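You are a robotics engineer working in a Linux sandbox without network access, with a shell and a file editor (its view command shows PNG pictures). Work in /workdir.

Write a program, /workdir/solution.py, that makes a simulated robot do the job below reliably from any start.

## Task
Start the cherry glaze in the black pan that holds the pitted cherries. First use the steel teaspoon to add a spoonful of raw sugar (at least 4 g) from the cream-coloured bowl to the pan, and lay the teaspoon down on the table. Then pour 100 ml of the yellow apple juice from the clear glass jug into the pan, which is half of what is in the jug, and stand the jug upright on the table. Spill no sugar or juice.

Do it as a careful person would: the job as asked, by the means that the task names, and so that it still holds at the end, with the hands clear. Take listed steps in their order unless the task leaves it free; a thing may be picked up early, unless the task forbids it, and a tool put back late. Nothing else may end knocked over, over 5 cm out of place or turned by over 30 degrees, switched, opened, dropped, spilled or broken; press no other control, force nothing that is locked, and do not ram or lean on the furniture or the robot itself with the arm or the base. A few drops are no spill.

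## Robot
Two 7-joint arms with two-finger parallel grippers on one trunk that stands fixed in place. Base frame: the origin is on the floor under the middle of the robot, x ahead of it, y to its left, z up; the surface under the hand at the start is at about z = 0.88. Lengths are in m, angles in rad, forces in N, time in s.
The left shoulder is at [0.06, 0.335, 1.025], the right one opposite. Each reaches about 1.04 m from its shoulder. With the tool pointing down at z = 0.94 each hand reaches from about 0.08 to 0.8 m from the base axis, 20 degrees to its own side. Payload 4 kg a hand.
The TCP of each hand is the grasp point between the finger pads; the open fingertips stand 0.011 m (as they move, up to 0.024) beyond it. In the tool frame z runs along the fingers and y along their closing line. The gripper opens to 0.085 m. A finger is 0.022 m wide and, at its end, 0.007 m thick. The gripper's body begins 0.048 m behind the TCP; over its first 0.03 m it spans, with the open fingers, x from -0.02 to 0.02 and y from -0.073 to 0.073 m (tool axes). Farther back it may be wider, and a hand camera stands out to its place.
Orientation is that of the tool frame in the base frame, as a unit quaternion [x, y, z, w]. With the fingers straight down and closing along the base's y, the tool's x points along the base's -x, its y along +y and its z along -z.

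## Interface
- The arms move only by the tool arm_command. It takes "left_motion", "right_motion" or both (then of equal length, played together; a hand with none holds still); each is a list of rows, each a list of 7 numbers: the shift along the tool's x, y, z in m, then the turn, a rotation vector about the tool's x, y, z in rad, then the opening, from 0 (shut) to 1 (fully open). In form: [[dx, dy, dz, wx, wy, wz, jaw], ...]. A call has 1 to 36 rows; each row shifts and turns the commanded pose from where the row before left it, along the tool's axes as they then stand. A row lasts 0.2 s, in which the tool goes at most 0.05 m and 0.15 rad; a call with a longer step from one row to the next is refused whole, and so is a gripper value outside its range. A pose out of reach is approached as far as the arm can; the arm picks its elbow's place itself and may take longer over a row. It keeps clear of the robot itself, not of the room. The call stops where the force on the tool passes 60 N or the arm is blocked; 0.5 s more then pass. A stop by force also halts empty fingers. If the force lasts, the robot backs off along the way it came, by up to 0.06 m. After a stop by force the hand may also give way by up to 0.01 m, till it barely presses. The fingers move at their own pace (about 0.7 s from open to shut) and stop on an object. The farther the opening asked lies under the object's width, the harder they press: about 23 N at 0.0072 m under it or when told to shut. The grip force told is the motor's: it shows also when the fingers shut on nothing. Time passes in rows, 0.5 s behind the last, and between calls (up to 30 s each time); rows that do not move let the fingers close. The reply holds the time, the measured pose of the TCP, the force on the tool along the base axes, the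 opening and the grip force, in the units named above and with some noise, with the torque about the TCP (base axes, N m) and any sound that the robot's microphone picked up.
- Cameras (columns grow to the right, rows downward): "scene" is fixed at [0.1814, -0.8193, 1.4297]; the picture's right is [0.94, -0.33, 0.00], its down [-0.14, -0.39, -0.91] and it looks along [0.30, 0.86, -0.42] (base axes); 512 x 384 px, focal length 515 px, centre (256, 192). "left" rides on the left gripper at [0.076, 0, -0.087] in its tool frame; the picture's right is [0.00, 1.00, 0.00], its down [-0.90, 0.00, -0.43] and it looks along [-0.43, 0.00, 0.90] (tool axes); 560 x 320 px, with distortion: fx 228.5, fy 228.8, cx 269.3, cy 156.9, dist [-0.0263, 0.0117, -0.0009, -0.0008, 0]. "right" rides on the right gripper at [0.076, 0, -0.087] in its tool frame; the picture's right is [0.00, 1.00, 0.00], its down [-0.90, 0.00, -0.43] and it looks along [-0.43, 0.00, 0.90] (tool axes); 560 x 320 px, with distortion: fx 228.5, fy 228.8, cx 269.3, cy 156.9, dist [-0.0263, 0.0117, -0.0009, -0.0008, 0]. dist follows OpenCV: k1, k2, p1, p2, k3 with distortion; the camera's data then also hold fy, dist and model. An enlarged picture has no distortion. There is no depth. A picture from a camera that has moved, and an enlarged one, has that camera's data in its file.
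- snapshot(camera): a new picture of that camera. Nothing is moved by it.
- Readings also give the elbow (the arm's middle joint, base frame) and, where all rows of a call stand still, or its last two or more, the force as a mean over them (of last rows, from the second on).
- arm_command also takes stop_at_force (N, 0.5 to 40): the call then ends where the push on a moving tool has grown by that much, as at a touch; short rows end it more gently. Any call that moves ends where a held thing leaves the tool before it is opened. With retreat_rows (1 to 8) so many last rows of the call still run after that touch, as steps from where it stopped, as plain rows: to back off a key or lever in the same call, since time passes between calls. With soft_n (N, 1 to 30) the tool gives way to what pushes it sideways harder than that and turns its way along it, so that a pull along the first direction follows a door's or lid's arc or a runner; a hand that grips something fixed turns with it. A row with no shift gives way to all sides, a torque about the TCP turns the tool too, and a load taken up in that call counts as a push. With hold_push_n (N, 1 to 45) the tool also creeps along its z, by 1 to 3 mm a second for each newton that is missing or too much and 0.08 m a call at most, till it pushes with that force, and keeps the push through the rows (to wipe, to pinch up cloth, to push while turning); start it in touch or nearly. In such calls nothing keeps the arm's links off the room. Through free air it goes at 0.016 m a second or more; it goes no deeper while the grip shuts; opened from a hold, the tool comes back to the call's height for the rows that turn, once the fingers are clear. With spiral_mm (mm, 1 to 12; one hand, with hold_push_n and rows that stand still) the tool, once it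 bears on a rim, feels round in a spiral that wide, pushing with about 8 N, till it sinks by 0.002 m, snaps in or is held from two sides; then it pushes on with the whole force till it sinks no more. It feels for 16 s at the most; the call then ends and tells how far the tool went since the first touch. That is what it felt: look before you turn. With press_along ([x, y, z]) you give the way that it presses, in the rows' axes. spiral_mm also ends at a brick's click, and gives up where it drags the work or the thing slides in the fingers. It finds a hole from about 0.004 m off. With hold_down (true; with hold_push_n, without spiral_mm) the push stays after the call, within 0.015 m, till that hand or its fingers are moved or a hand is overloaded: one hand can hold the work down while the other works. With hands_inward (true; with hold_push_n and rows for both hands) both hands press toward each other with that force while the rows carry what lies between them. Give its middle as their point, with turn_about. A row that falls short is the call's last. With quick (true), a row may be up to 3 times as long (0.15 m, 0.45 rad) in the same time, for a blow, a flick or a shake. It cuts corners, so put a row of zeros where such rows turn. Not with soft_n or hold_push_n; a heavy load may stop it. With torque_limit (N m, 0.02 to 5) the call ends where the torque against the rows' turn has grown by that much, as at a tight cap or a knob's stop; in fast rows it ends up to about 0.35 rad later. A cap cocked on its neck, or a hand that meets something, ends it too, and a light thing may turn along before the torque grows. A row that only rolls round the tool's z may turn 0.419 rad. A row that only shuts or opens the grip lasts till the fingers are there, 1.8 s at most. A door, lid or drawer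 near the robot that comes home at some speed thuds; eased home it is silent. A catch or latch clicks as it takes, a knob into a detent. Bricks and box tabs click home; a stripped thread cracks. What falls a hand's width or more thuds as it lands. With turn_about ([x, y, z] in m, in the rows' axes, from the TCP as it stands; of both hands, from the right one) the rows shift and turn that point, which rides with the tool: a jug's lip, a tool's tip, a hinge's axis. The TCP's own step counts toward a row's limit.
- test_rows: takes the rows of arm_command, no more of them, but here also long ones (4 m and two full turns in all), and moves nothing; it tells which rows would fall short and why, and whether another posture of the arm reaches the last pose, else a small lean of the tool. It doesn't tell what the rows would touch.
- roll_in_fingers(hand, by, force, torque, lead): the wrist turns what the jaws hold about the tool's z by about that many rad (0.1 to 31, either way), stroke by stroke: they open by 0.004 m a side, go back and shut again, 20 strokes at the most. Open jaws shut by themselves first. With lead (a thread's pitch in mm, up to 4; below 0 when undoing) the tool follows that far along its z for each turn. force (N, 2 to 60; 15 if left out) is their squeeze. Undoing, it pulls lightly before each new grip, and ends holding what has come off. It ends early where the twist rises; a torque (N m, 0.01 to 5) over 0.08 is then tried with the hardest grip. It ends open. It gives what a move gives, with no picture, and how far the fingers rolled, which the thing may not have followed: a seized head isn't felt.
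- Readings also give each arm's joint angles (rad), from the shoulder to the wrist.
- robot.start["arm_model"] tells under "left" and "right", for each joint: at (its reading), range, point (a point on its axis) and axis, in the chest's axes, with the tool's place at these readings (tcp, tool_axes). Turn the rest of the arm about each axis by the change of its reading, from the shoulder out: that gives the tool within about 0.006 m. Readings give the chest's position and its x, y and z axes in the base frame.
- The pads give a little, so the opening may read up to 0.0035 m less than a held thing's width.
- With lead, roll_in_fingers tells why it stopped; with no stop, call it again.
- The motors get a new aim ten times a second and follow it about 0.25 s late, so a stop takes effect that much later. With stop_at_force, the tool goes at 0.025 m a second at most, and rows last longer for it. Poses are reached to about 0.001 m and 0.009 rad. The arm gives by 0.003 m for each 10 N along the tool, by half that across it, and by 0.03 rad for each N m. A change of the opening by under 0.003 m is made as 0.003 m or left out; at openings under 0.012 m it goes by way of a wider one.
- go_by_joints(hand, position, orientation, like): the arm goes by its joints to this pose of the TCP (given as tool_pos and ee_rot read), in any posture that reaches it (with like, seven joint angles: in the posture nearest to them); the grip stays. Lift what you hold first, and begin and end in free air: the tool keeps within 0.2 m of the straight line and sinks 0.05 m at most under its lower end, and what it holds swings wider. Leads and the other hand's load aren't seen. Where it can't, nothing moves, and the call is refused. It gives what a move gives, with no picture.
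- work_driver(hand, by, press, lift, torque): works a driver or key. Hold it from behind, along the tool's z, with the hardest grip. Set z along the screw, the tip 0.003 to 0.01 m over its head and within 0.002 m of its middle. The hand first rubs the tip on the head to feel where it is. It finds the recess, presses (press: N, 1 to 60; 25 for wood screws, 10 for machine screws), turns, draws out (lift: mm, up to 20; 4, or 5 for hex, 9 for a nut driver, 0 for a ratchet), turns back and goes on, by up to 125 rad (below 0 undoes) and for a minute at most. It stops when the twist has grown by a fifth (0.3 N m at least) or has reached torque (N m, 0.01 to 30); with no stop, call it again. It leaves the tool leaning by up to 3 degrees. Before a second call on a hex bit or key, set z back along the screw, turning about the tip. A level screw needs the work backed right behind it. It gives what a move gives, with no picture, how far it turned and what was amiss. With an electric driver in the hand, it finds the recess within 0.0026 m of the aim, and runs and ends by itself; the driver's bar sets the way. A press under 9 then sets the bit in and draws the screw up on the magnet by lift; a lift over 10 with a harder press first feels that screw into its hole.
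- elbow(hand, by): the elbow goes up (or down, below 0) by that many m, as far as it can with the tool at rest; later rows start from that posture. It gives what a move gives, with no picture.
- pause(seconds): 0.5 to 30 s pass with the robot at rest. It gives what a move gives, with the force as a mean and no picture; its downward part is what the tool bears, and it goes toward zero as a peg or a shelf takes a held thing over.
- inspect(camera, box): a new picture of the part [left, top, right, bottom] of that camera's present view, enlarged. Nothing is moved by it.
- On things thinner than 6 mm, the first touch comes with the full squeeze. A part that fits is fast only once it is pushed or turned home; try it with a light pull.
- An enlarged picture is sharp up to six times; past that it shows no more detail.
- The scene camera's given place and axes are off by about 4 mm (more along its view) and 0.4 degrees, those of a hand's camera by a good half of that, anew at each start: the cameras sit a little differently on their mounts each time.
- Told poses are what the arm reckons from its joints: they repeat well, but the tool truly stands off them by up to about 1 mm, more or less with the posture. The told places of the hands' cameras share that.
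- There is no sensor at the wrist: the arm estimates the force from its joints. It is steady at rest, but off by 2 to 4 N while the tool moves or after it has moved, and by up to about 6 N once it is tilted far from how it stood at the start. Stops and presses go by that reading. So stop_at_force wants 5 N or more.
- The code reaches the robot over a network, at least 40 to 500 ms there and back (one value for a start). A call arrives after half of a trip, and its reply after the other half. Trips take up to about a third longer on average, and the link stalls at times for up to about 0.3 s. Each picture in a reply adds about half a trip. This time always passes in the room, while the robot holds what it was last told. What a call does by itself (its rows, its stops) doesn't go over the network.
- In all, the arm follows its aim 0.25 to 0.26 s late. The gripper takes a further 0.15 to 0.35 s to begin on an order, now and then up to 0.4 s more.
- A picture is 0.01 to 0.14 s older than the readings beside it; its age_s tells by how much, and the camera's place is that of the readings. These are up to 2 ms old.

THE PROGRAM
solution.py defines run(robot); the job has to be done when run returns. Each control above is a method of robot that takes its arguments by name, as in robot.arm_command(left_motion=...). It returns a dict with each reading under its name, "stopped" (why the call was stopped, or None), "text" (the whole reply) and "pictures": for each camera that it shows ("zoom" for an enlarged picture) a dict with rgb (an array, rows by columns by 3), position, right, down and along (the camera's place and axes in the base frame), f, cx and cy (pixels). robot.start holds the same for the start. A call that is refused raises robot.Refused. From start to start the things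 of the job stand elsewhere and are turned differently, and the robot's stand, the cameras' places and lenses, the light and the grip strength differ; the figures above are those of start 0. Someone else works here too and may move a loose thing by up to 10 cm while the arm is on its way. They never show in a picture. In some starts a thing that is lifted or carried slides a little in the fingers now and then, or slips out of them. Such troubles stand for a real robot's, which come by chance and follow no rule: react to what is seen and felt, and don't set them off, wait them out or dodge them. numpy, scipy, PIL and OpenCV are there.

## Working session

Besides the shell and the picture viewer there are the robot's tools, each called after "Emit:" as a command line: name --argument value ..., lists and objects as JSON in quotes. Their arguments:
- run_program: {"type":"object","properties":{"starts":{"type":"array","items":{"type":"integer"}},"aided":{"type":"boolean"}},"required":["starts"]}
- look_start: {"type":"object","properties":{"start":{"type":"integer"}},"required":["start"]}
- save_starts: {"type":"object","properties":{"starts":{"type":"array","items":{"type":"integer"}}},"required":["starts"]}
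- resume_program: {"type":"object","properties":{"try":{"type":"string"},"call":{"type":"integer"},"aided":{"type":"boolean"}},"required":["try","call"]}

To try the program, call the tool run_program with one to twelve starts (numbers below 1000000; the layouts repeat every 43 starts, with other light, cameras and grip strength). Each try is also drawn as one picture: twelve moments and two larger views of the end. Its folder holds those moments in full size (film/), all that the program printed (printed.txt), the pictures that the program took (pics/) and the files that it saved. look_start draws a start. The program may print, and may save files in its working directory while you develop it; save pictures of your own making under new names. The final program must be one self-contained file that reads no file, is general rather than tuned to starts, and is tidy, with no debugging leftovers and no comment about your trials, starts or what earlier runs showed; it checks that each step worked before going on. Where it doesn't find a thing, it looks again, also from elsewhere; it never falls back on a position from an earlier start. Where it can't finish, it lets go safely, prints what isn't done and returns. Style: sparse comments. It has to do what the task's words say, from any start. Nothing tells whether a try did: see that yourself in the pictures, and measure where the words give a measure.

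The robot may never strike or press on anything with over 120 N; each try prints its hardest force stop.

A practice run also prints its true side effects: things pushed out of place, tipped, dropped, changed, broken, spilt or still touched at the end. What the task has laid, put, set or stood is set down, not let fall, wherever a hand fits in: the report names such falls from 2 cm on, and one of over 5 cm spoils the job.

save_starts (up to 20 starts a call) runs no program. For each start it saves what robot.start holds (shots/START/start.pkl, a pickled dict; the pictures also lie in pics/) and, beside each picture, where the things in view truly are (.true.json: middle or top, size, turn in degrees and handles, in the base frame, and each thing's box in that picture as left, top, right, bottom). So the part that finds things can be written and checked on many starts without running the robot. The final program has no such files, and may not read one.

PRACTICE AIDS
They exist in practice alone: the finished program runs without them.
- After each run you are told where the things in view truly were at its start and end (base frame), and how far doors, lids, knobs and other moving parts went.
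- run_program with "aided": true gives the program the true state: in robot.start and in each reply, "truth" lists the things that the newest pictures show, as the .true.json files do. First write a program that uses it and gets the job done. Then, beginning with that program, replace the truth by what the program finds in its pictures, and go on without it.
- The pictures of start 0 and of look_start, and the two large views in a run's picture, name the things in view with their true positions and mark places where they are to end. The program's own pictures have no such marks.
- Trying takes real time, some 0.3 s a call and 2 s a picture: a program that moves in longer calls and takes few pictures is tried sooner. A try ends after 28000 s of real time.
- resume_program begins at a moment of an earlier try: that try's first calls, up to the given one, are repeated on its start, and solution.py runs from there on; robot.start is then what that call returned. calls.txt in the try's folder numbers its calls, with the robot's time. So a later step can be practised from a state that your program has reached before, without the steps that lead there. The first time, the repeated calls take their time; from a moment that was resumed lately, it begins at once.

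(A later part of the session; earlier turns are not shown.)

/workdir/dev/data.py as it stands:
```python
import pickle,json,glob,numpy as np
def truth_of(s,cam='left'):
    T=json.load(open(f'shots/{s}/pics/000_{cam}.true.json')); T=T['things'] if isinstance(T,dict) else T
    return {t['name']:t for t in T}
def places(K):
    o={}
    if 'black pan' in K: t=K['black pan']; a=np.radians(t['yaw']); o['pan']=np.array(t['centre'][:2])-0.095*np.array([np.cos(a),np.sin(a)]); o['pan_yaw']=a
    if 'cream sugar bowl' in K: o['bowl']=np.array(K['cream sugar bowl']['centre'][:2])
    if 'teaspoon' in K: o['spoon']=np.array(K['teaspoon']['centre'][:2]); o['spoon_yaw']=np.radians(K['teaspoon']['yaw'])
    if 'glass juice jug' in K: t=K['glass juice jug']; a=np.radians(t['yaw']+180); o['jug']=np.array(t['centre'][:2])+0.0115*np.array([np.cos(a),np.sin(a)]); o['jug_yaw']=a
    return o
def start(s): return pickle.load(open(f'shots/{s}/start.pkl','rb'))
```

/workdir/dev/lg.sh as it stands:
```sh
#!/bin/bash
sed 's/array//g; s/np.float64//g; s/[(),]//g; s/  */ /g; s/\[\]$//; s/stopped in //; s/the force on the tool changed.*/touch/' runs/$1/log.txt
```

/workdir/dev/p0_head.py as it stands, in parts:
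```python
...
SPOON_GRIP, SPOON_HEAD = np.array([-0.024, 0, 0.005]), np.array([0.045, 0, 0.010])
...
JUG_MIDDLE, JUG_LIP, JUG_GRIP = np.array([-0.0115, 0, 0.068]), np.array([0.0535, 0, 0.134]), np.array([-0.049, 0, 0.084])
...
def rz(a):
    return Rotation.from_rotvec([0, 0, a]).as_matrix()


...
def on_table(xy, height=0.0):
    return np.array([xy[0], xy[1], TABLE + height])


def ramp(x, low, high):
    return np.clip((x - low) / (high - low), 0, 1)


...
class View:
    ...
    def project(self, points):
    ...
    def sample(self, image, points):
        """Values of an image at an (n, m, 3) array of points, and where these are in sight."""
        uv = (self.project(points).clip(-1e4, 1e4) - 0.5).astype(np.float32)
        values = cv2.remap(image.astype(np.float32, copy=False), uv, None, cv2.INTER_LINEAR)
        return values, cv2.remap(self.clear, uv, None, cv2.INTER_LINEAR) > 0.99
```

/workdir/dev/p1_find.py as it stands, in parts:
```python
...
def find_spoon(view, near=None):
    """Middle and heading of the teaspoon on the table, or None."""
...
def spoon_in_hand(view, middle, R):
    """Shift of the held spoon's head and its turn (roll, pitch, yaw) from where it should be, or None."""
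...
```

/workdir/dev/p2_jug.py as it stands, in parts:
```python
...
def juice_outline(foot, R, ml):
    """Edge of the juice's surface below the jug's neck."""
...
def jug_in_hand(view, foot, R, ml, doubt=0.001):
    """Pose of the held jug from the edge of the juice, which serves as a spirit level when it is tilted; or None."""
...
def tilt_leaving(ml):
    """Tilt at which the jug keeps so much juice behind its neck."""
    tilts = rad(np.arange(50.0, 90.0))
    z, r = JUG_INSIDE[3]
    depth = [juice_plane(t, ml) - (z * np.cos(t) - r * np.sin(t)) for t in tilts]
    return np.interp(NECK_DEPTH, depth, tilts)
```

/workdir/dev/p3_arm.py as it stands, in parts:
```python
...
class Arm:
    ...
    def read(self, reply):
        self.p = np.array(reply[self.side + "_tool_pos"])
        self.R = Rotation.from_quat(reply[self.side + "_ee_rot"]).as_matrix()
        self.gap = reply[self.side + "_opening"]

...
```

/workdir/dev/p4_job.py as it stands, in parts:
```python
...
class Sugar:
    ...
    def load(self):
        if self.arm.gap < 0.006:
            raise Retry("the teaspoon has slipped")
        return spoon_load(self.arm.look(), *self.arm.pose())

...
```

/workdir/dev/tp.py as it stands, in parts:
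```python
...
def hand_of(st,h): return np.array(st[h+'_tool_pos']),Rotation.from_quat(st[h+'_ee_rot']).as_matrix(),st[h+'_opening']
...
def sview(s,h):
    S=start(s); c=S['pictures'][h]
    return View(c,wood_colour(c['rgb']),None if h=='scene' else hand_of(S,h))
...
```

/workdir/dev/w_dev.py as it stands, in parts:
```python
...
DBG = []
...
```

View /workdir/v/a.png

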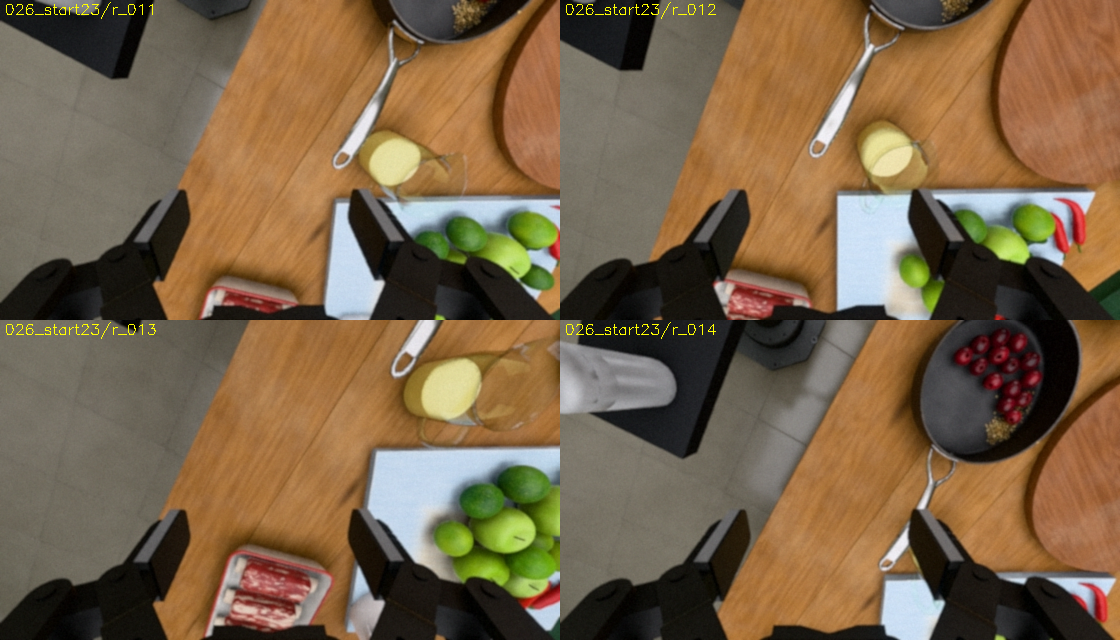

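```bash
cd /workdir && dev/lg.sh 026_start5 | cut -c1-170 | head -60; python3 - <<'E'
import pickle,glob,numpy as np
np.set_printoptions(precision=2,suppress=True,linewidth=200)
S=pickle.load(open('shots/5/start.pkl','rb'))
print([j['range'] for j in S['arm_model']['left']['joints']] if 'joints' in S['arm_model']['left'] else S['arm_model']['left'])
print(S['left_joint angles'])
for f in sorted(glob.glob('runs/026_start5/*.pkl'),key=lambda f:f[-7:]):
    d=pickle.load(open(f,'rb')); st=d['state']; print(f[-9:-4],st['time_s'],np.array(st['left_tool_pos']),np.array(st['left_joint angles']),np.array(st['left_elbow']))
E
```

```text
 0.0 -- Sugar.work
 5.2 #001 find_spoon [2.7 0.3] 0.5 0 [38.5 30.5] [0.96 1.0]
 5.2 #001 find_bowl [2.6 1.7] [0.98 0.96]
 5.2 #001 find_pan [5.8 1.7] [0.92 0.99]
 16.0 #002 find_spoon [ 2.2 -1.9] -0.2 0 [38.4 30.3] [0.93 1.0]
 17.9 #003 find_spoon [ 2.4 -2.3] 0.2 0 [38.4 30.3] [0.9 1.0]
 19.5 #003 find_clear_spot [45. 30.5] [6.6 0.2] 
 23.2 stop row 10 left hand: touch
 25.8 grip left 0 0.0084 z 1.6
 34.1 #004 spoon_in_hand [ 0.8 2. -1.2] [-1.1 0.8 0.8] 'true' [ 2.2 -0.2 0.3] 3 
 39.4 #005 find_bowl [2.2 1.6] [1.0 0.99]
 51.1 #006 spoon_load 0.74 'true' [ 1.9 -1.3 0.3] 1 
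 55.4 #007 find_pan [2.3 1.5] [0.86 0.92]
 55.4 #008 spoon_load 0.75 'true' [ 1.6 -1.7 1.3] 1 
 70.7 #009 spoon_load 0.05 'true' [ 1.6 -1.2 -0.2] 4 
 70.7 -- Sugar.put_down
 80.7 stop row 19 left hand: touch
 82.2 grip left 0.22 0.0188 z -0.8
 88.3 REACH ['left hand out of reach approached as far as the arm can: row 1 row 1: joint 3 7 at its end 1 is at the sho']
 88.3 #010 find_spoon [3.1 1.1] 1.2 0 [45.1 30.4] [0.88 1.0]
 88.3 -- Juice.work
 89.6 REACH ['left hand out of reach approached as far as the arm can: row 1 row 1: joint 3 7 at its end 1 is at the sho']
 90.3 REACH ['left hand out of reach approached as far as the arm can: row 1 row 1: joint 3 7 at its end 1 is at the sho']
 90.3 -- FAILED
 90.3 -- Juice.put_down
 90.3 -- Juice.work
 91.1 REACH ['left hand out of reach approached as far as the arm can: row 1 row 1: joint 3 7 at its end 1 is at the sho']
 91.9 REACH ['left hand out of reach approached as far as the arm can: row 1 row 1: joint 3 7 at its end 1 is at the sho']
 91.9 -- FAILED
 91.9 -- Juice.put_down
 91.9 -- Juice.work
 92.7 REACH ['left hand out of reach approached as far as the arm can: row 1 row 1: joint 3 7 at its end 1 is at the sho']
 93.5 REACH ['left hand out of reach approached as far as the arm can: row 1 row 1: joint 3 7 at its end 1 is at the sho']
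 93.5 -- FAILED
 93.5 -- Juice.put_down
 93.5 -- Juice.work
 94.2 REACH ['left hand out of reach approached as far as the arm can: row 1 row 1: joint 3 7 at its end 1 is at the sho']
 95.0 REACH ['left hand out of reach approached as far as the arm can: row 1 row 1: joint 3 7 at its end 1 is at the sho']
 95.0 -- FAILED
 95.0 -- Juice.put_down
 95.0 -- Juice.work
 95.8 REACH ['left hand out of reach approached as far as the arm can: row 1 row 1: joint 3 7 at its end 1 is at the sho']
 96.5 REACH ['left hand out of reach approached as far as the arm can: row 1 row 1: joint 3 7 at its end 1 is at the sho']
 96.5 -- FAILED
 96.5 -- Juice.put_down
 96.5 -- Juice.work
 97.3 REACH ['left hand out of reach approached as far as the arm can: row 1 row 1: joint 3 7 at its end 1 is at the sho']
 98.1 REACH ['left hand out of reach approached as far as the arm can: row 1 row 1: joint 3 7 at its end 1 is at the sho']
 98.1 -- FAILED
 98.1 -- Juice.put_down
 98.1 -- Juice.work
 98.9 REACH ['left hand out of reach approached as far as the arm can: row 1 row 1: joint 1 3 7 at its end 1 is at the ']
 99.6 REACH ['left hand out of reach approached as far as the arm can: row 1 row 1: joint 1 3 7 at its end 1 is at the ']
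 99.6 -- FAILED
 99.6 -- Juice.put_down
 99.6 end
{'at': [-0.41137, 0.22497, -0.94981, 1.3816, 0.18239, 1.62595, 2.62463], 'range': [[-3.05433, 3.05433], [-2.19911, 2.19911], [-3.05433, 3.05433], [0.03491, 2.53073], [-3.05433, 3.05433], [-2.04204, 2.04204], [-3.05433, 3.05433]], 'point': [[0.06, 0.33, -0.1284], [0.0579, 0.3349, 0.0], [0.0983, 0.3595, 0.2051], [0.1382, 0.3729, 0.4113], [0.3161, 0.2648, 0.4241], [0.408, 0.2125, 0.43], [0.408, 0.2122, 0.2626]], 'axis': [[0.0, 0.0, -1.0], [-0.3998, 0.9166, 0.0], [0.2045, 0.0892, 0.9748], [0.494, 0.8503, -0.1815], [0.8685, -0.4926, 0.0558], [0.4934, 0.8698, -0.0003], [0.0004, -0.0006, -1.0]], 'slides': [False, False, False, False, False, False, False], 'tcp': [0.408, 0.2121, 0.1205], 'tool_axes': [[-1.0, -0.001, -0.0004], [-0.001, 1.0, -0.0006], [0.0004, -0.0006, -1.0]]}
[-0.412, 0.225, -0.949, 1.382, 0.183, 1.627, 2.625]
l_001 5.2 [0.4  0.28 1.17] [-0.63  0.14 -0.91  1.36  0.11  1.69  2.88] [0.1  0.37 1.44]
l_002 16.0 [0.39 0.28 1.01] [-1.87 -0.65 -1.49  1.8  -0.48  1.38 -1.29] [0.13 0.08 1.35]
l_003 17.9 [0.39 0.28 0.93] [-1.93 -0.73 -1.59  1.94 -0.6   1.22 -1.22] [0.15 0.06 1.33]
l_004 34.1 [0.46 0.33 0.92] [-2.78 -0.49 -2.36  1.81 -0.53  1.13  2.47] [0.24 0.24 1.39]
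l_005 39.4 [0.63 0.31 0.98] [-2.9  -0.8  -2.36  1.04 -0.67  1.6   2.26] [0.35 0.24 1.32]
l_006 51.1 [0.63 0.31 0.98] [-2.92 -0.79 -2.39  1.03 -0.64  1.59  2.25] [0.35 0.25 1.32]
l_007 55.4 [0.55 0.12 0.98] [-2.47 -0.68 -2.36  1.26 -0.63  1.44  1.94] [0.26 0.15 1.35]
l_008 55.4 [0.55 0.12 0.98] [-2.47 -0.68 -2.36  1.26 -0.63  1.44  1.94] [0.26 0.15 1.35]
l_009 70.7 [0.55 0.12 0.98] [-2.45 -0.68 -2.32  1.28 -0.65  1.45  1.96] [0.25 0.15 1.35]
l_010 88.3 [0.4  0.28 1.17] [-3.   -0.07 -3.07  1.39 -0.    1.68  3.06] [0.09 0.31 1.45]
```

```bash
cd /workdir && python3 - <<'E'
import pickle,glob,numpy as np
np.set_printoptions(precision=2,suppress=True,linewidth=200)
for r in sorted(glob.glob('runs/026_start*')):
    fs=sorted(glob.glob(r+'/*.pkl'),key=lambda f:f[-7:])
    Q=np.array([pickle.load(open(f,'rb'))['state']['left_joint angles'] for f in fs]); P=np.array([pickle.load(open(f,'rb'))['state']['right_joint angles'] for f in fs])
    print(r[5:],'L first',Q[0],'last',Q[-1]); print('      R min',P.min(0),'max',P.max(0))
E
```

```text
026_start13 L first [ 0.31  0.07  0.19  1.39 -0.01  1.68  3.01] last [-1.11  0.67 -1.35  1.13  0.14  1.75  3.02]
      R min [ 0.04  0.29  0.19  0.86 -0.38  1.12  1.51] max [1.2  0.74 0.43 1.47 0.7  1.76 2.23]
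026_start19 L first [ 0.25  0.07  0.13  1.39 -0.01  1.68  3.01] last [-1.11  0.66 -1.33  1.13  0.13  1.75  3.04]
      R min [-0.01  0.3   0.26  0.87 -0.41  1.03  1.49] max [1.23 0.7  0.52 1.64 0.75 1.76 2.25]
026_start22 L first [ 0.33  0.07  0.21  1.39 -0.02  1.68  3.02] last [-1.12  0.68 -1.37  1.13  0.15  1.75  3.01]
      R min [ 0.08  0.3   0.21  1.02 -0.37  1.2   1.38] max [1.25 0.63 0.38 1.57 0.77 1.76 2.24]
026_start23 L first [ 0.06  0.08 -0.09  1.38  0.    1.68  3.  ] last [-1.11  0.68 -1.38  1.13  0.15  1.75  3.01]
      R min [-0.18  0.17  0.13  0.54 -0.43  0.95  1.67] max [1.18 0.88 0.63 1.52 0.62 1.93 2.56]
026_start27 L first [ 0.28  0.07  0.15  1.39 -0.01  1.69  3.02] last [-1.12  0.74 -1.49  1.13  0.24  1.76  2.92]
      R min [-0.28  0.31 -0.31  0.44 -0.07  1.13  1.45] max [ 0.78  0.91 -0.01  1.49  0.93  1.81  2.09]
026_start28 L first [-0.62  0.14 -0.91  1.36  0.11  1.69  2.88] last [-1.1   0.87 -1.75  1.13  0.44  1.82  2.75]
      R min [ 0.01  0.29  0.23  0.57 -0.39  1.06  1.61] max [1.24 0.89 0.61 1.37 0.6  1.76 2.24]
026_start35 L first [-0.15  0.09 -0.32  1.38  0.03  1.68  2.97] last [-1.12  0.83 -1.67  1.14  0.38  1.79  2.8 ]
      R min [ 0.08  0.3   0.29  0.88 -0.41  1.1   1.53] max [1.26 0.73 0.52 1.48 0.66 1.76 2.24]
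026_start36 L first [-0.43  0.11 -0.65  1.37  0.06  1.68  2.93] last [-1.11  0.87 -1.73  1.14  0.43  1.81  2.76]
      R min [-0.29  0.31 -0.31  1.1  -0.09  1.29  1.22] max [ 0.74  0.58 -0.19  1.7   0.99  1.75  2.08]
026_start41 L first [ 0.83  0.07  0.76  1.41 -0.05  1.68  3.07] last [-1.04  0.74 -1.    1.61  0.48  1.21  1.79]
      R min [ 0.11  0.29  0.29  1.15 -0.15  1.76  2.24] max [ 0.12  0.3   0.3   1.15 -0.15  1.76  2.24]
026_start5 L first [-0.63  0.14 -0.91  1.36  0.11  1.69  2.88] last [-3.   -0.07 -3.07  1.39 -0.    1.68  3.06]
      R min [ 0.12  0.3   0.3   1.15 -0.16  1.76  2.24] max [ 0.12  0.3   0.3   1.15 -0.16  1.76  2.24]
026_start6 L first [ 0.29  0.07  0.17  1.39 -0.02  1.68  3.02] last [-0.15  0.54 -0.35  1.62  0.    1.02  1.68]
      R min [-0.36  0.33 -0.44  1.13  0.06  1.74  2.04] max [-0.36  0.33 -0.44  1.14  0.07  1.75  2.05]
026_start9 L first [ 0.2   0.07  0.07  1.39 -0.01  1.68  3.01] last [-1.12  0.66 -1.34  1.14  0.12  1.74  3.03]
      R min [ 0.07  0.29  0.2   0.7  -0.41  1.19  1.54] max [1.24 0.77 0.47 1.32 0.62 1.76 2.23]
```

```bash
cd /workdir && for s in 41 6 27 22; do echo == $s; dev/lg.sh 026_start$s | grep -E "find_spoon|grip left|spoon_in_hand|spoon_load" | cut -c1-120 | head -22; done; python3 - <<'E'
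import pickle,cv2,numpy as np
ims=[]
for f in ['026_start5/l_003','026_start5/l_004','026_start6/l_003','026_start6/l_004','026_start23/l_003','026_start23/l_004']:
    d=pickle.load(open('runs/'+f+'.pkl','rb')); im=d['cam']['rgb'][120:280,190:350,::-1]
    ims.append(cv2.resize(im,None,fx=2.6,fy=2.6,interpolation=cv2.INTER_CUBIC))
cv2.imwrite('v/a.png',np.vstack([np.hstack(ims[0::2]),np.hstack(ims[1::2])]))
E
```

```text
== 41
 5.2 #001 find_spoon [ 3. -4.3] -0.5 0 [40.8 40.4] [0.9 1.0]
 10.2 #002 find_spoon [ 1.7 -3.7] -0.2 0 [40.7 40.4] [0.89 1.0]
 12.2 #003 find_spoon [ 2.7 -4.4] -0.1 0 [40.8 40.4] [0.85 0.99]
 20.7 grip left 0 0.0083 z 1.4
 25.4 #004 spoon_in_hand [3.3 0.2 1. ] [-16.2 -0.4 -2.2] 'true' [ 4.3 -0.4 0.6] 13 
 34.0 grip left 0.22 0.0192 z 2.3
 39.4 #005 find_spoon [ 2.5 -2. ] 2.5 13 [41.1 39.8] [0.69 0.96]
 44.7 #006 find_spoon [1.1 1.4] 1.2 13 [41. 40.1] [0.86 0.98]
 46.7 #007 find_spoon None 
 49.7 #008 find_spoon [1.8 2.6] 3.1 13 [44.8 37.2] [0.74 0.82]
 51.1 #009 find_spoon [1.4 1.9] 2.3 13 [44.7 37.1] [0.88 0.98]
 53.1 #010 find_spoon [1. 1.4] 1.5 13 [44.7 37. ] [0.79 0.98]
 61.7 grip left 0 0.008 z 0.6
 65.1 #011 spoon_in_hand None 
 71.9 grip left 0.22 0.0189 z 3.9
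 77.3 #012 find_spoon [ 1.7 -3.5] 2.8 13 [45.8 45.6] [0.85 1.0]
 82.0 #013 find_spoon [2.3 0.9] 1.8 13 [45.8 46. ] [0.88 0.98]
 84.3 #014 find_spoon [1.5 0.4] 1.1 13 [45.8 45.9] [0.82 0.94]
 92.9 grip left 0 0.008 z 1.7
 95.3 #015 spoon_in_hand [-0. -1.1 1.4] [-16.4 -1. -2.8] 'true' [ 1.4 -1. 0.4] 13 
 103.8 grip left 0.22 0.0189 z 2.5
 109.2 #016 find_spoon [ 2.1 -2.2] 3.6 13 [46.1 45.6] [0.73 0.98]
== 6
 5.0 #001 find_spoon [ 2.5 -2.7] -1.0 0 [52.6 32.2] [0.84 1.0]
 9.2 #002 find_spoon [ 1.4 -1.4] -0.2 0 [52.5 32.4] [0.86 1.0]
 11.2 #003 find_spoon [ 3.4 -2.1] -0.3 0 [52.7 32.3] [0.82 0.93]
 20.0 grip left 0 0.0085 z 0.9
 24.8 grip left 0.22 0.0189 z 12.7
 29.6 #004 find_spoon None 
 32.8 #005 find_spoon [ 3.2 -0.5] -0.3 5 [52.5 32.4] [0.88 1.0]
 36.2 #006 find_spoon [ 2. -0.7] 0.0 5 [52.4 32.4] [0.85 0.98]
 37.9 #007 find_spoon [3.6 2. ] -2.8 18 [50.7 25.5] [0.78 0.97]
 41.5 #008 find_spoon [ 1.1 -0.7] -2.3 18 [50.4 25.2] [0.79 0.9]
 43.6 #009 find_spoon [ 3.3 -1.2] -1.8 18 [50.6 25.2] [0.75 0.86]
 52.5 grip left 0 0.0085 z 1.6
 57.2 #010 spoon_in_hand [ 1.9 1.2 -4.4] [18.5 3.8 2. ] 'true' [5.1 1. 0.4] 19 
 66.5 grip left 0.22 0.0189 z 4.7
 72.8 #011 find_spoon None 
 75.8 #012 find_spoon [2.2 1.6] 2.6 13 [52.7 21.5] [0.75 0.91]
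 80.0 #013 find_spoon [-1.2 4.1] 0.9 13 [52.4 21.7] [0.78 0.97]
 82.1 #014 find_spoon [-1.2 4.9] 0.8 13 [52.4 21.8] [0.75 0.95]
 90.6 grip left 0 0.0028 z 2.3
 92.5 grip left 0.3 0.026 z 0.3
 98.4 #015 find_spoon [1.3 1. ] -3.0 18 [51.1 21.6] [0.87 0.99]
 102.8 #016 find_spoon [-1.1 1.5] -2.1 18 [50.9 21.7] [0.86 0.83]
== 27
 5.2 #001 find_spoon [-2.1 -0.9] 1.2 0 [43.5 28.9] [0.94 1.0]
 15.6 #002 find_spoon [-2.6 -0.9] 0.5 0 [43.4 28.9] [0.95 1.0]
 17.5 #003 find_spoon [-2.1 -2.1] 0.6 0 [43.5 28.8] [0.92 1.0]
 25.7 grip left 0 0.0081 z 0.9
 35.5 #004 spoon_in_hand [-2.7 -1.2 -7.8] [-0.5 6.2 0.1] 'true' [-3. 1.4 -1.7] 7 
 44.1 grip left 0.22 0.0183 z -1.0
 49.7 #005 find_spoon [-1.9 -1.1] -0.3 0 [49. 30.2] [0.79 1.0]
 56.6 #006 find_spoon [-2. 1.3] -0.3 0 [49. 30.4] [0.9 1.0]
 58.6 #007 find_spoon [-2.7 0.4] 0.1 0 [48.9 30.3] [0.87 0.98]
 67.3 grip left 0 0.0081 z 1.2
 69.3 #008 spoon_in_hand [ 0.3 -0.9 0.7] [-5.8 -0.5 0. ] 'true' [ 0.4 1.2 -0.4] 2 
 86.3 #010 spoon_load 0.8 'true' [-0.3 1.4 -0.3] 2 
 91.2 #012 spoon_load 0.81 'true' [-0.7 1.4 -0.7] 2 
 107.0 #013 spoon_load 0.02 'true' [-0.3 1.6 0.1] 2 
 120.1 grip left 0.22 0.0183 z -1.3
 125.0 #014 find_spoon [-2. -0.5] 0.4 0 [49.1 30.6] [0.79 1.0]
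== 22
 5.1 #001 find_spoon [0.7 0.3] -0.1 0 [39.6 34. ] [0.95 1.0]
 17.1 #002 find_spoon [1.3 0.7] -0.3 0 [39.6 34.1] [0.94 0.99]
 19.0 #003 find_spoon [2.2 0.1] 0.1 0 [39.7 34. ] [0.93 1.0]
 26.7 grip left 0 0.0081 z 1.6
 35.4 #004 spoon_in_hand [-0.1 -0. 0.9] [-7.7 -0.6 -1.4] 'true' [ 2.3 -0.2 0.7] 6 
 53.4 #006 spoon_load 0.77 'true' [ 2. -0.9 0.7] 10 
 58.4 #008 spoon_load 0.78 'true' [ 2.2 -1. 1.2] 14 
 73.9 #009 spoon_load 0.01 'true' [ 1.7 -2.7 3.1] 87 
 86.3 grip left 0.22 0.0189 z -0.8
 91.0 #010 find_spoon [ 0.1 -1.1] 0.2 18 [38.9 34.1] [0.89 0.94]
```

View /workdir/v/a.png

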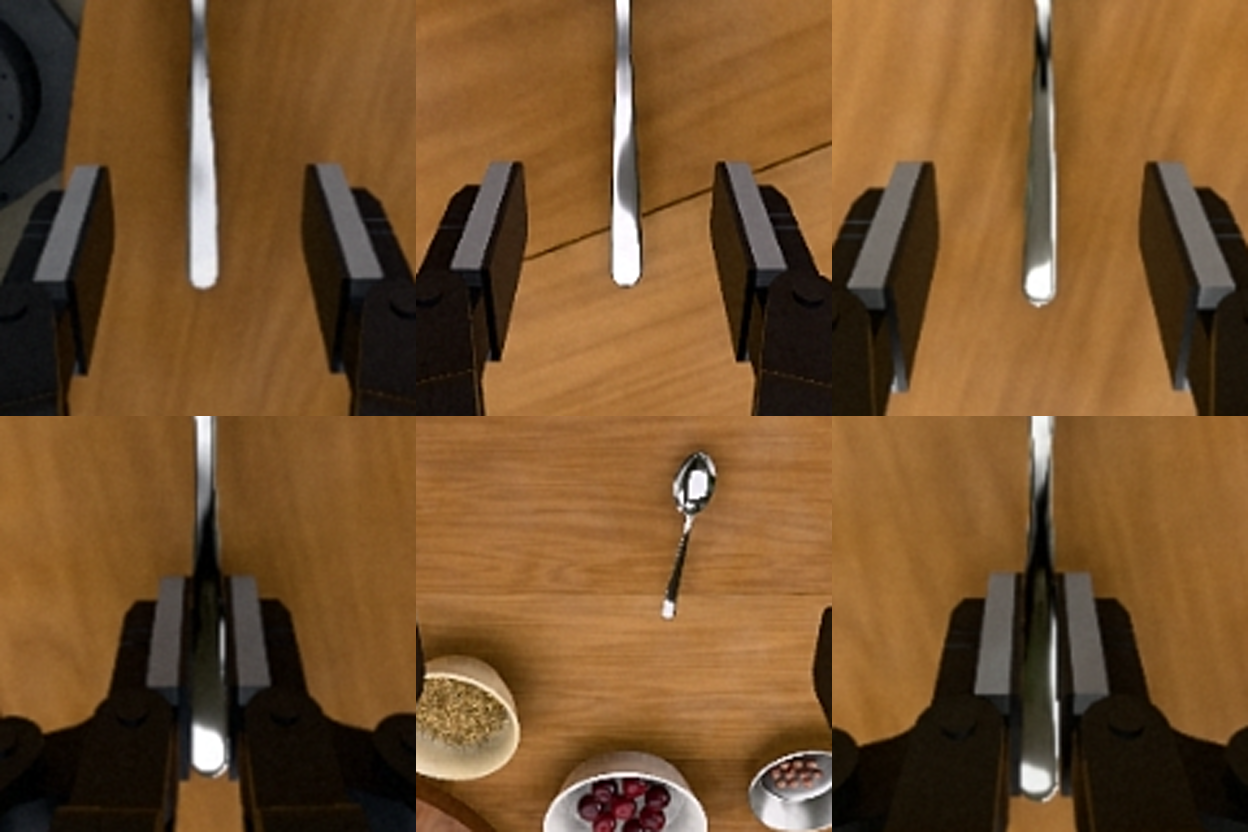

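```bash
cd /workdir && cat >> dev/p1_find.py <<'E'


def camera_offset(view, p, R, gap):
    """How far a hand's camera sits to the side of its told place, from the inner edges of the two grey fingertips."""
    z, out = np.mgrid[-0.012:0.0061:0.0015, -0.006:0.0091:0.00025]
    edges = []
    for side in (-1, 1):
        spots = np.dstack([0 * z + 0.011, side * (gap / 2 + out), z + 0.013 * np.sqrt(max(0.0, 1 - (gap / 0.085) ** 2))])
        rise = np.gradient(view.sample(view.light, p + spots @ R.T)[0].mean(0))
        peak = np.maximum(rise - 0.6 * rise.max(), 0) * (np.abs(out[0] - out[0, rise.argmax()]) < 0.002)
        edges.append(peak @ out[0] / peak.sum())
    DBG.append(np.array(edges) * 1000)
    return (edges[0] - edges[1]) / 2
E
cat > v/t5.py <<'E'
exec(open('dev/tp.py').read())
np.set_printoptions(precision=2)
for h in ('left','right'):
    o=[]
    for s in range(60):
        S=start(s); v=sview(s,h); c=camera_offset(v,*hand_of(S,h)); o.append([c*1000,DBG[-1].mean()])
    o=np.array(o); print(h,'sd',o.std(0),'mean',o.mean(0),'min',o.min(0),'max',o.max(0))
for r in sorted(glob.glob('runs/026_start*')):
    s=int(r.split('start')[1]); S=start(s); c0=camera_offset(sview(s,'left'),*hand_of(S,'left'))*1000
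    out=[];err=[]
    for f in sorted(glob.glob(r+'/l_*.pkl'))[:9]:
        d,v=load(f); p,R,g=hand_of(d['state'],'left'); out.append(camera_offset(v,p,R,g)*1000)
        if 0.035<g<0.05 and d['known']['teaspoon']['tilt']<3:
            T=places(d['known']); r_=find_spoon(v,on_table(T['spoon']))
            if r_: err.append(((r_[0]+rz(r_[1])@SPOON_GRIP-on_table(T['spoon'])-rz(T['spoon_yaw'])@SPOON_GRIP)@R[:,1])*1000)
    print(s,'%.2f'%c0,np.array(out),'lateral err',np.array(err),'after',np.array(err)+c0)
E
python3 v/t5.py
```

```text
left sd [1.65 1.47] mean [0.09 1.29] min [-4.8  -1.56] max [3.53 5.35]
right sd [1.37 1.09] mean [0.17 1.32] min [-2.56 -0.89] max [3.01 4.23]
13 -0.12 [-0.26 -1.06 -1.23 -1.3  -0.24 -1.02 -1.1   1.48 -1.61] lateral err [] after []
19 0.53 [ 0.1   0.87  0.96 -0.98 -1.7  -1.4  -1.1  -1.16 -0.96] lateral err [-0.99] after [-0.46]
22 -0.82 [-0.47 -1.04 -1.08  2.05  2.06  1.73  0.99  0.83  1.22] lateral err [1.49] after [0.68]
23 -1.34 [-0.76  0.43  0.91  1.66  0.21  0.3  -0.07 -0.    0.2 ] lateral err [-0.57] after [-1.91]
27 0.48 [ 0.61  1.7   1.62 -0.52  0.87 -1.16 -1.29 -1.5  -1.83] lateral err [-2.31  2.76] after [-1.83  3.23]
28 -2.29 [-1.87  0.61  0.29 -2.83 -3.11 -0.3  -2.43 -2.47 -2.39] lateral err [0.28] after [-2.01]
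35 0.19 [ 0.24 -0.64 -0.78  2.73  2.68  2.48  3.63  3.53  3.65] lateral err [0.26] after [0.45]
36 1.38 [ 1.82  3.41  3.62  1.62  2.73  2.43 -0.49  2.61  2.71] lateral err [-3.36 -2.57] after [-1.98 -1.19]
41 2.45 [2.49 2.22 2.48 2.4  2.24 1.08 1.08 1.   1.59] lateral err [-2.56] after [-0.11]
5 -0.28 [-0.23 -1.99 -2.02  0.38  1.45  1.21  1.54  1.49  1.73] lateral err [2.05] after [1.77]
6 0.01 [ 0.14  0.4   0.38 -0.03 -0.55 -0.22  0.64  0.16 -0.01] lateral err [-0.73] after [-0.73]
9 1.64 [ 1.95  0.71  0.97  0.11 -0.02 -0.38  0.47  0.52  0.33] lateral err [-0.69] after [0.95]
```

```bash
cd /workdir && cat > v/t6.py <<'E'
exec(open('dev/tp.py').read())
rows=[]
for s in (5,23,28,22):
    S=start(s); L=[(sview(s,'left'),hand_of(S,'left'))]
    for k in (1,2,3,4):
        d,v=load('runs/026_start%d/l_%03d.pkl'%(s,k)); L.append((v,hand_of(d['state'],'left')))
    ims=[]
    for v,(p,R,gap) in L:
        z,out=np.mgrid[0.018:-0.032:-0.00025,-0.012:0.016:0.00025]
        for side in (-1,1):
            spots=np.dstack([0*z+0.011,side*(gap/2+out),z+0.013*np.sqrt(max(0,1-(gap/0.085)**2))])
            im=np.dstack([v.sample(v.cam['rgb'][...,c],p+spots@R.T)[0] for c in (2,1,0)]).astype(np.uint8)
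            im[:,48][::4]=(0,0,255); im[[48,120],::4]=(0,255,0); ims.append(im)
        ims.append(np.zeros((im.shape[0],6,3),np.uint8))
    rows.append(np.hstack(ims))
cv2.imwrite('v/a.png',np.vstack(rows))
E
python3 v/t6.py
```

```text
(no output)
```

View /workdir/v/a.png

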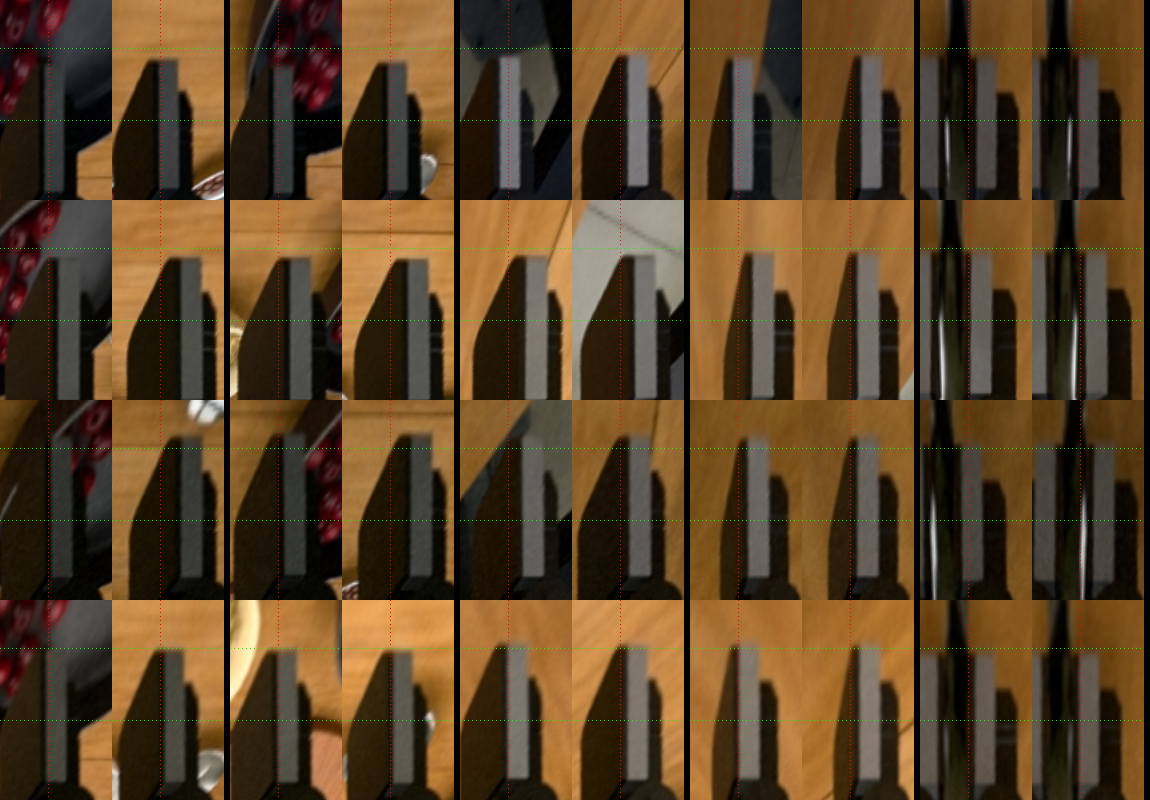

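```bash
cd /workdir && python3 - <<'E'
s=open('dev/p1_find.py').read(); i=s.index('def camera_offset')
s=s[:i]+'''def camera_offset(view, p, R, gap):
    """How far a hand's camera sits from its told place along the closing line, from the grey sides of the fingertips."""
    z, out = np.mgrid[-0.014:0.0021:0.001, -0.006:0.014:0.00025]
    stripe = np.r_[[-1] * 8, [0.8] * 20, [-1] * 8]
    places = []
    for side in (-1, 1):
        profile = view.sample(view.light, p + np.dstack([0 * z + 0.011, side * (gap / 2 + out), z]) @ R.T)[0].mean(0)
        places.append(out[0, np.correlate(profile, stripe).argmax()])
    DBG.append(np.array(places) * 1000)
    return R[:, 1] * (places[0] - places[1]) / 2
'''
open('dev/p1_find.py','w').write(s)
E
cat > v/t5.py <<'E'
exec(open('dev/tp.py').read())
np.set_printoptions(precision=1)
E=[]
for f in sorted(glob.glob('runs/02[56]_start*/l_*.pkl')):
    d=pickle.load(open(f,'rb')); p,R,g=hand_of(d['state'],'left')
    if not 0.035<g<0.05: continue
    d,v=load(f); c=camera_offset(v,p,R,g); pl=DBG[-1]; v.eye+=c
    T=places(d['known']); r=find_spoon(v,on_table(T['spoon']))
    if r is None or 'teaspoon' not in [t['name'] for t in d['truth']]: continue
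    e=((r[0]+rz(r[1])@SPOON_GRIP-on_table(T['spoon'])-rz(T['spoon_yaw'])@SPOON_GRIP)@R[:,1])*1000
    h=spoon_in_hand(v,r[0],rz(r[1])); t=d['known']['teaspoon']['tilt']
    print(f[5:-4],pl,'c %.1f err %.1f'%(c@R[:,1]*1000,e),'tilt',t,h and np.degrees(h[1]))
E
python3 v/t5.py
```

```text
025_start0/l_003 [ 3.  -3.5] c 3.3 err -0.7 tilt 1 [-1.   1.5  0. ]
026_start13/l_007 [-0.7  1.5] c -1.1 err 0.4 tilt 5 [ 1.3 -0.3  0.1]
026_start19/l_003 [ 1.3 -0.5] c 0.9 err -0.1 tilt 0 [-1.7  0.4 -0.1]
026_start22/l_003 [-1.5  0.5] c -1.0 err 0.5 tilt 0 [-2.5  1.5 -0.1]
026_start23/l_003 [2.  0.3] c 0.9 err 0.3 tilt 0 [-2.8 -3.8 -0.6]
026_start27/l_003 [ 0.7 -2.5] c 1.6 err -0.7 tilt 0 [-2.9  1.2 -0.1]
026_start27/l_007 [-1.5  1.3] c -1.4 err 1.4 tilt 0 [-2.7  0.6 -0.1]
026_start28/l_003 [0.7 0. ] c 0.4 err 0.7 tilt 0 [-2.7  0.1 -0.1]
026_start35/l_003 [-1.3  0.3] c -0.8 err -0.5 tilt 0 [-2.3  0.4 -0.1]
026_start36/l_003 [ 4.2 -3.3] c 3.7 err 0.4 tilt 0 [-2.9 -0.2 -0.2]
026_start36/l_006 [ 2.8 -2. ] c 2.4 err -0.2 tilt 0 [0.9 1.7 0.1]
026_start41/l_003 [ 1.3 -3.8] c 2.5 err -0.0 tilt 0 [-3.5  3.8 -0. ]
026_start41/l_010 [ 0.3 -1.7] c 1.0 err 0.9 tilt 13 [-13.8  -0.9  -0.8]
026_start41/l_014 [ 0.7 -2.3] c 1.5 err 1.0 tilt 13 [-14.2  -2.   -1. ]
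026_start41/l_018 [ 0.3 -2. ] c 1.1 err 1.2 tilt 13 [-17.2  -1.8  -1.2]
026_start41/l_022 [ 0.3 -2. ] c 1.1 err 1.8 tilt 13 [-16.8  -1.8  -1.2]
026_start41/l_026 [-0.3 -1.5] c 0.6 err 0.9 tilt 13 [-16.1  -1.8  -1.1]
026_start41/l_030 [ 0.5 -1.7] c 1.1 err 0.7 tilt 13 [-14.8  -1.1  -0.8]
026_start5/l_003 [-3.3  1. ] c -2.1 err -0.1 tilt 0 [-2.9  1.3  0.1]
026_start6/l_003 [-0.7 -1.5] c 0.4 err -0.4 tilt 0 [-1.2  5.3 -0.2]
026_start6/l_007 [-0.5 -1.7] c 0.6 err 1.9 tilt 18 [4.3 5.7 2.5]
026_start6/l_009 [-1.3 -1.3] c 0.0 err -1.1 tilt 18 [20.2  1.8  1.3]
026_start6/l_014 [-2.3 -1.3] c -0.5 err 0.8 tilt 13 [-18.3  -0.3  -1.4]
026_start6/l_017 [-2.3 -1. ] c -0.6 err 0.1 tilt 18 [17.4  4.9  1.2]
026_start6/l_021 [-2.5 -1. ] c -0.8 err -0.1 tilt 18 [18.6  3.6  1.6]
026_start6/l_025 [-2.  -1.3] c -0.4 err -0.1 tilt 18 [18.6  4.8  1.4]
026_start6/l_029 [-1.7 -1.3] c -0.2 err -0.3 tilt 18 [19.8  3.8  1.6]
026_start9/l_003 [-0.3 -2.3] c 1.0 err 0.3 tilt 0 [-1.6  0.7  0. ]
```

```bash
cd /workdir && cat > v/t7.py <<'E'
exec(open('dev/tp.py').read())
print([(ml,round(float(np.degrees(tilt_leaving(ml))),1)) for ml in (200,150,120,110,100,90,80)])
ims=[]
for f in ['026_start28/r_035','026_start28/r_036','026_start13/r_039','026_start13/r_040']:
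    d,v=load('runs/'+f+'.pkl'); o,R=d['poses']['right']; r=jug_in_hand(v,o,R,200)
    im=cv2.resize(d['cam']['rgb'][:280,130:410,::-1],None,fx=2,fy=2,interpolation=cv2.INTER_CUBIC)
    for (pose,c) in (((o,R),(255,0,0)),(r,(0,0,255))):
        for u in v.project(juice_outline(*pose,200)[0]): cv2.circle(im,(int((u[0]-130)*2),int(u[1]*2)),1,c,-1)
    ims.append(im)
cv2.imwrite('v/a.png',np.vstack([np.hstack(ims[:2]),np.hstack(ims[2:])]))
E
python3 v/t7.py
```

```text
[(200, 67.4), (150, 72.7), (120, 76.2), (110, 77.4), (100, 78.6), (90, 79.9), (80, 81.2)]
```

View /workdir/v/a.png

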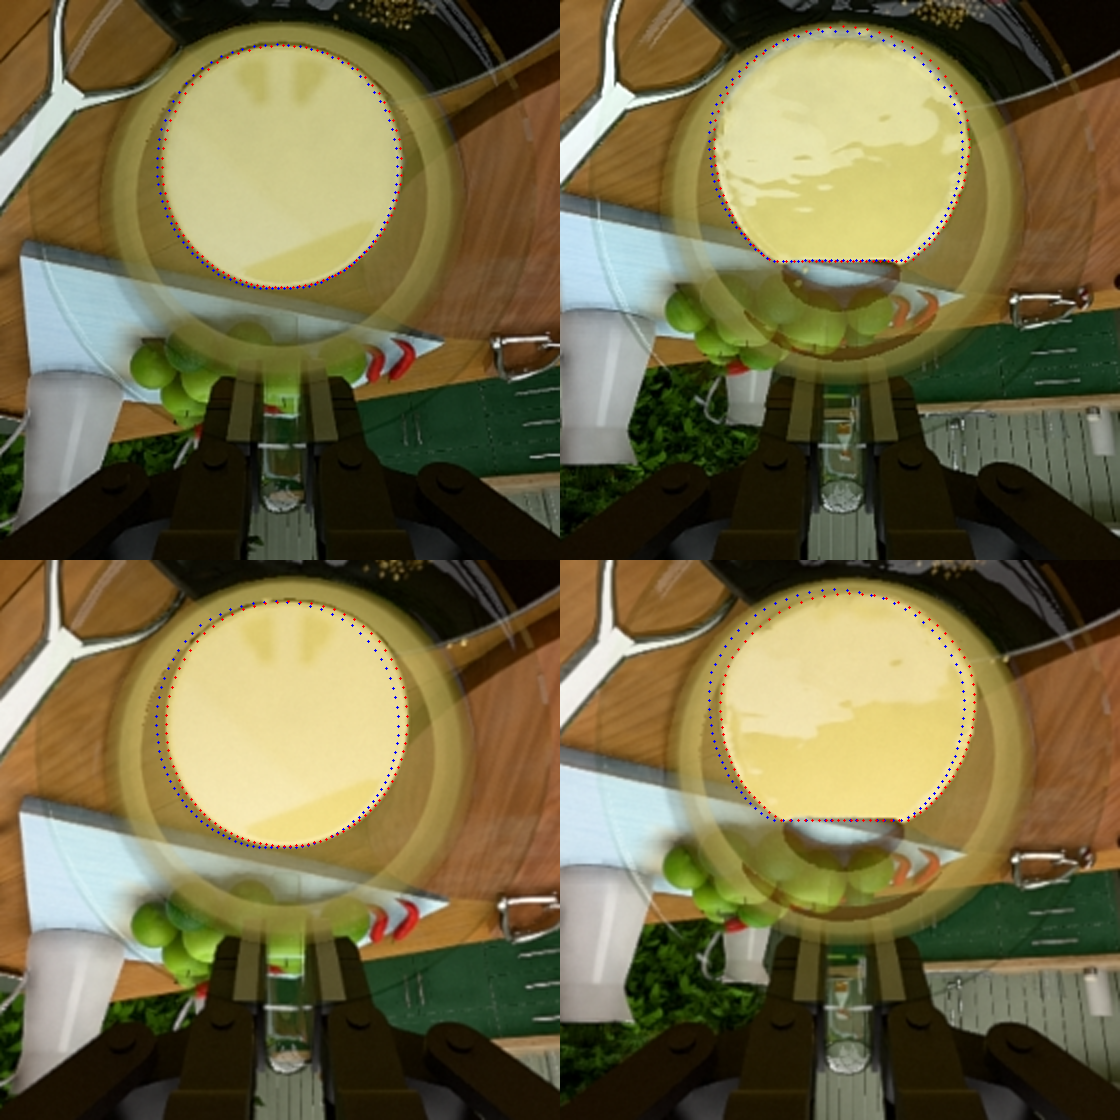

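```bash
cd /workdir && cat > v/t8.py <<'E'
exec(open('dev/tp.py').read())
D=[]
for f in sorted(glob.glob('runs/02[56]_start*/r_*.pkl')):
    d=pickle.load(open(f,'rb'))
    if d['state']['right_opening']>0.02 or 'dist' not in d['cam']: continue
    o,R=d['poses']['right']; t=np.degrees(np.arccos(min(1,R[2,2])))
    if t<20: continue
    d,v=load(f); j=d['known']['glass juice jug']
    D.append((f[5:-4],v,o,R,t,j['tilt']-t,R.T@(np.array(j['centre'])-o-R@JUG_MIDDLE)*1000))
print(len(D))
def test(name):
    out={}
    for tag,v,o,R,t,tt,tp in D:
        r=jug_in_hand(v,o,R,200)
        if r is None: print('none',tag); continue
        a=np.degrees(Rotation.from_matrix(R.T@r[1]).as_rotvec()[1]); s=R.T@(r[0]-o+(r[1]-R)@JUG_MIDDLE)*1000
        out.setdefault(30 if t<40 else 48 if t<53 else 58,[]).append([a-(tt if abs(tt)>0.5 else 0),*(s-tp)])
    for k,x in sorted(out.items()): x=np.array(x); print(name,k,len(x),'mean',x.mean(0).round(2).tolist(),'sd',x.std(0).round(2).tolist(),x[:,0])
test('base')
def juice_top(view): return ramp(view.light / min(view.white, 0.8), 0.25, 0.8)*ramp(view.green, 0.15, 0.3)
test('nolimit')
def juice_top(view): return ramp(view.light / min(view.white, 0.8), 0.0, 0.6)*ramp(view.green, 0.15, 0.3)*ramp(-view.green, -0.72, -0.6) * ramp(-view.blue, -1.35, -1.15)
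test('wide')
E
python3 v/t8.py
```

```text
76
base 30 38 mean [0.23, 1.01, -0.46, 1.59] sd [0.24, 1.49, 1.69, 1.68] [-0.1  0.4 -0.2  0.1 -0.1  0.   0.4  0.8  0.4  0.6  0.2  0.4  0.   0.2  0.   0.2  0.1 -0.1  0.2  0.5  0.2  0.3  0.1 -0.2  0.5  0.4  0.   0.  -0.1  0.1  0.1  0.6  0.1
  0.6  0.5  0.6  0.2  0.4]
base 48 19 mean [-0.65, 0.36, -0.44, 1.82] sd [0.23, 1.32, 1.61, 1.75] [-0.7 -0.9 -0.9 -0.5 -0.5 -0.8 -0.7 -1.1 -0.6 -0.5 -0.3 -0.5 -0.8 -1.  -0.8 -0.4 -0.4 -0.3 -0.6]
base 58 19 mean [-0.49, -0.06, -0.57, 2.7] sd [0.74, 1.33, 1.67, 1.94] [-1.3 -0.9 -1.2  0.1 -0.2 -1.1 -1.  -0.8 -0.5 -0.4  0.2  1.2  1.3 -1.4 -0.9 -0.9 -0.9 -0.3 -0.1]
nolimit 30 38 mean [0.23, 1.01, -0.46, 1.59] sd [0.24, 1.49, 1.69, 1.68] [-0.1  0.4 -0.2  0.1 -0.1  0.   0.4  0.8  0.4  0.6  0.2  0.4  0.   0.2  0.   0.2  0.1 -0.1  0.2  0.5  0.2  0.3  0.1 -0.2  0.5  0.4  0.   0.  -0.1  0.1  0.1  0.6  0.1
  0.6  0.5  0.6  0.2  0.4]
nolimit 48 19 mean [-0.65, 0.36, -0.44, 1.82] sd [0.23, 1.32, 1.61, 1.75] [-0.7 -0.9 -0.9 -0.5 -0.5 -0.8 -0.7 -1.1 -0.6 -0.5 -0.3 -0.5 -0.8 -1.  -0.8 -0.4 -0.4 -0.3 -0.6]
nolimit 58 19 mean [-0.51, -0.05, -0.57, 2.71] sd [0.73, 1.33, 1.67, 1.93] [-1.3 -0.9 -1.2  0.1 -0.2 -1.1 -1.  -0.8 -0.6 -0.4  0.1  1.1  1.3 -1.4 -1.  -1.  -0.9 -0.4 -0.1]
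wide 30 38 mean [0.27, 0.93, -0.47, 2.65] sd [0.22, 1.48, 1.69, 1.69] [-0.   0.3 -0.1  0.1  0.1  0.   0.4  0.8  0.4  0.5  0.3  0.5 -0.1  0.3  0.1  0.2  0.2 -0.1  0.3  0.4  0.4  0.3  0.1 -0.1  0.6  0.4  0.   0.1  0.1  0.2  0.2  0.5  0.1
  0.4  0.5  0.6  0.4  0.5]
wide 48 19 mean [-0.69, 0.19, -0.45, 2.97] sd [0.24, 1.31, 1.6, 1.82] [-0.8 -0.9 -0.8 -0.4 -0.5 -0.9 -0.8 -1.2 -0.7 -0.6 -0.4 -0.5 -0.8 -1.1 -0.9 -0.4 -0.4 -0.4 -0.6]
wide 58 19 mean [0.15, 0.02, -0.58, 3.63] sd [1.28, 1.26, 1.67, 1.74] [-1.3 -0.8 -1.   0.3 -0.1  1.5  1.4 -1.2 -0.5  2.9  2.9  1.   0.6 -1.3 -0.9 -0.7  1.1 -0.6 -0.4]
```

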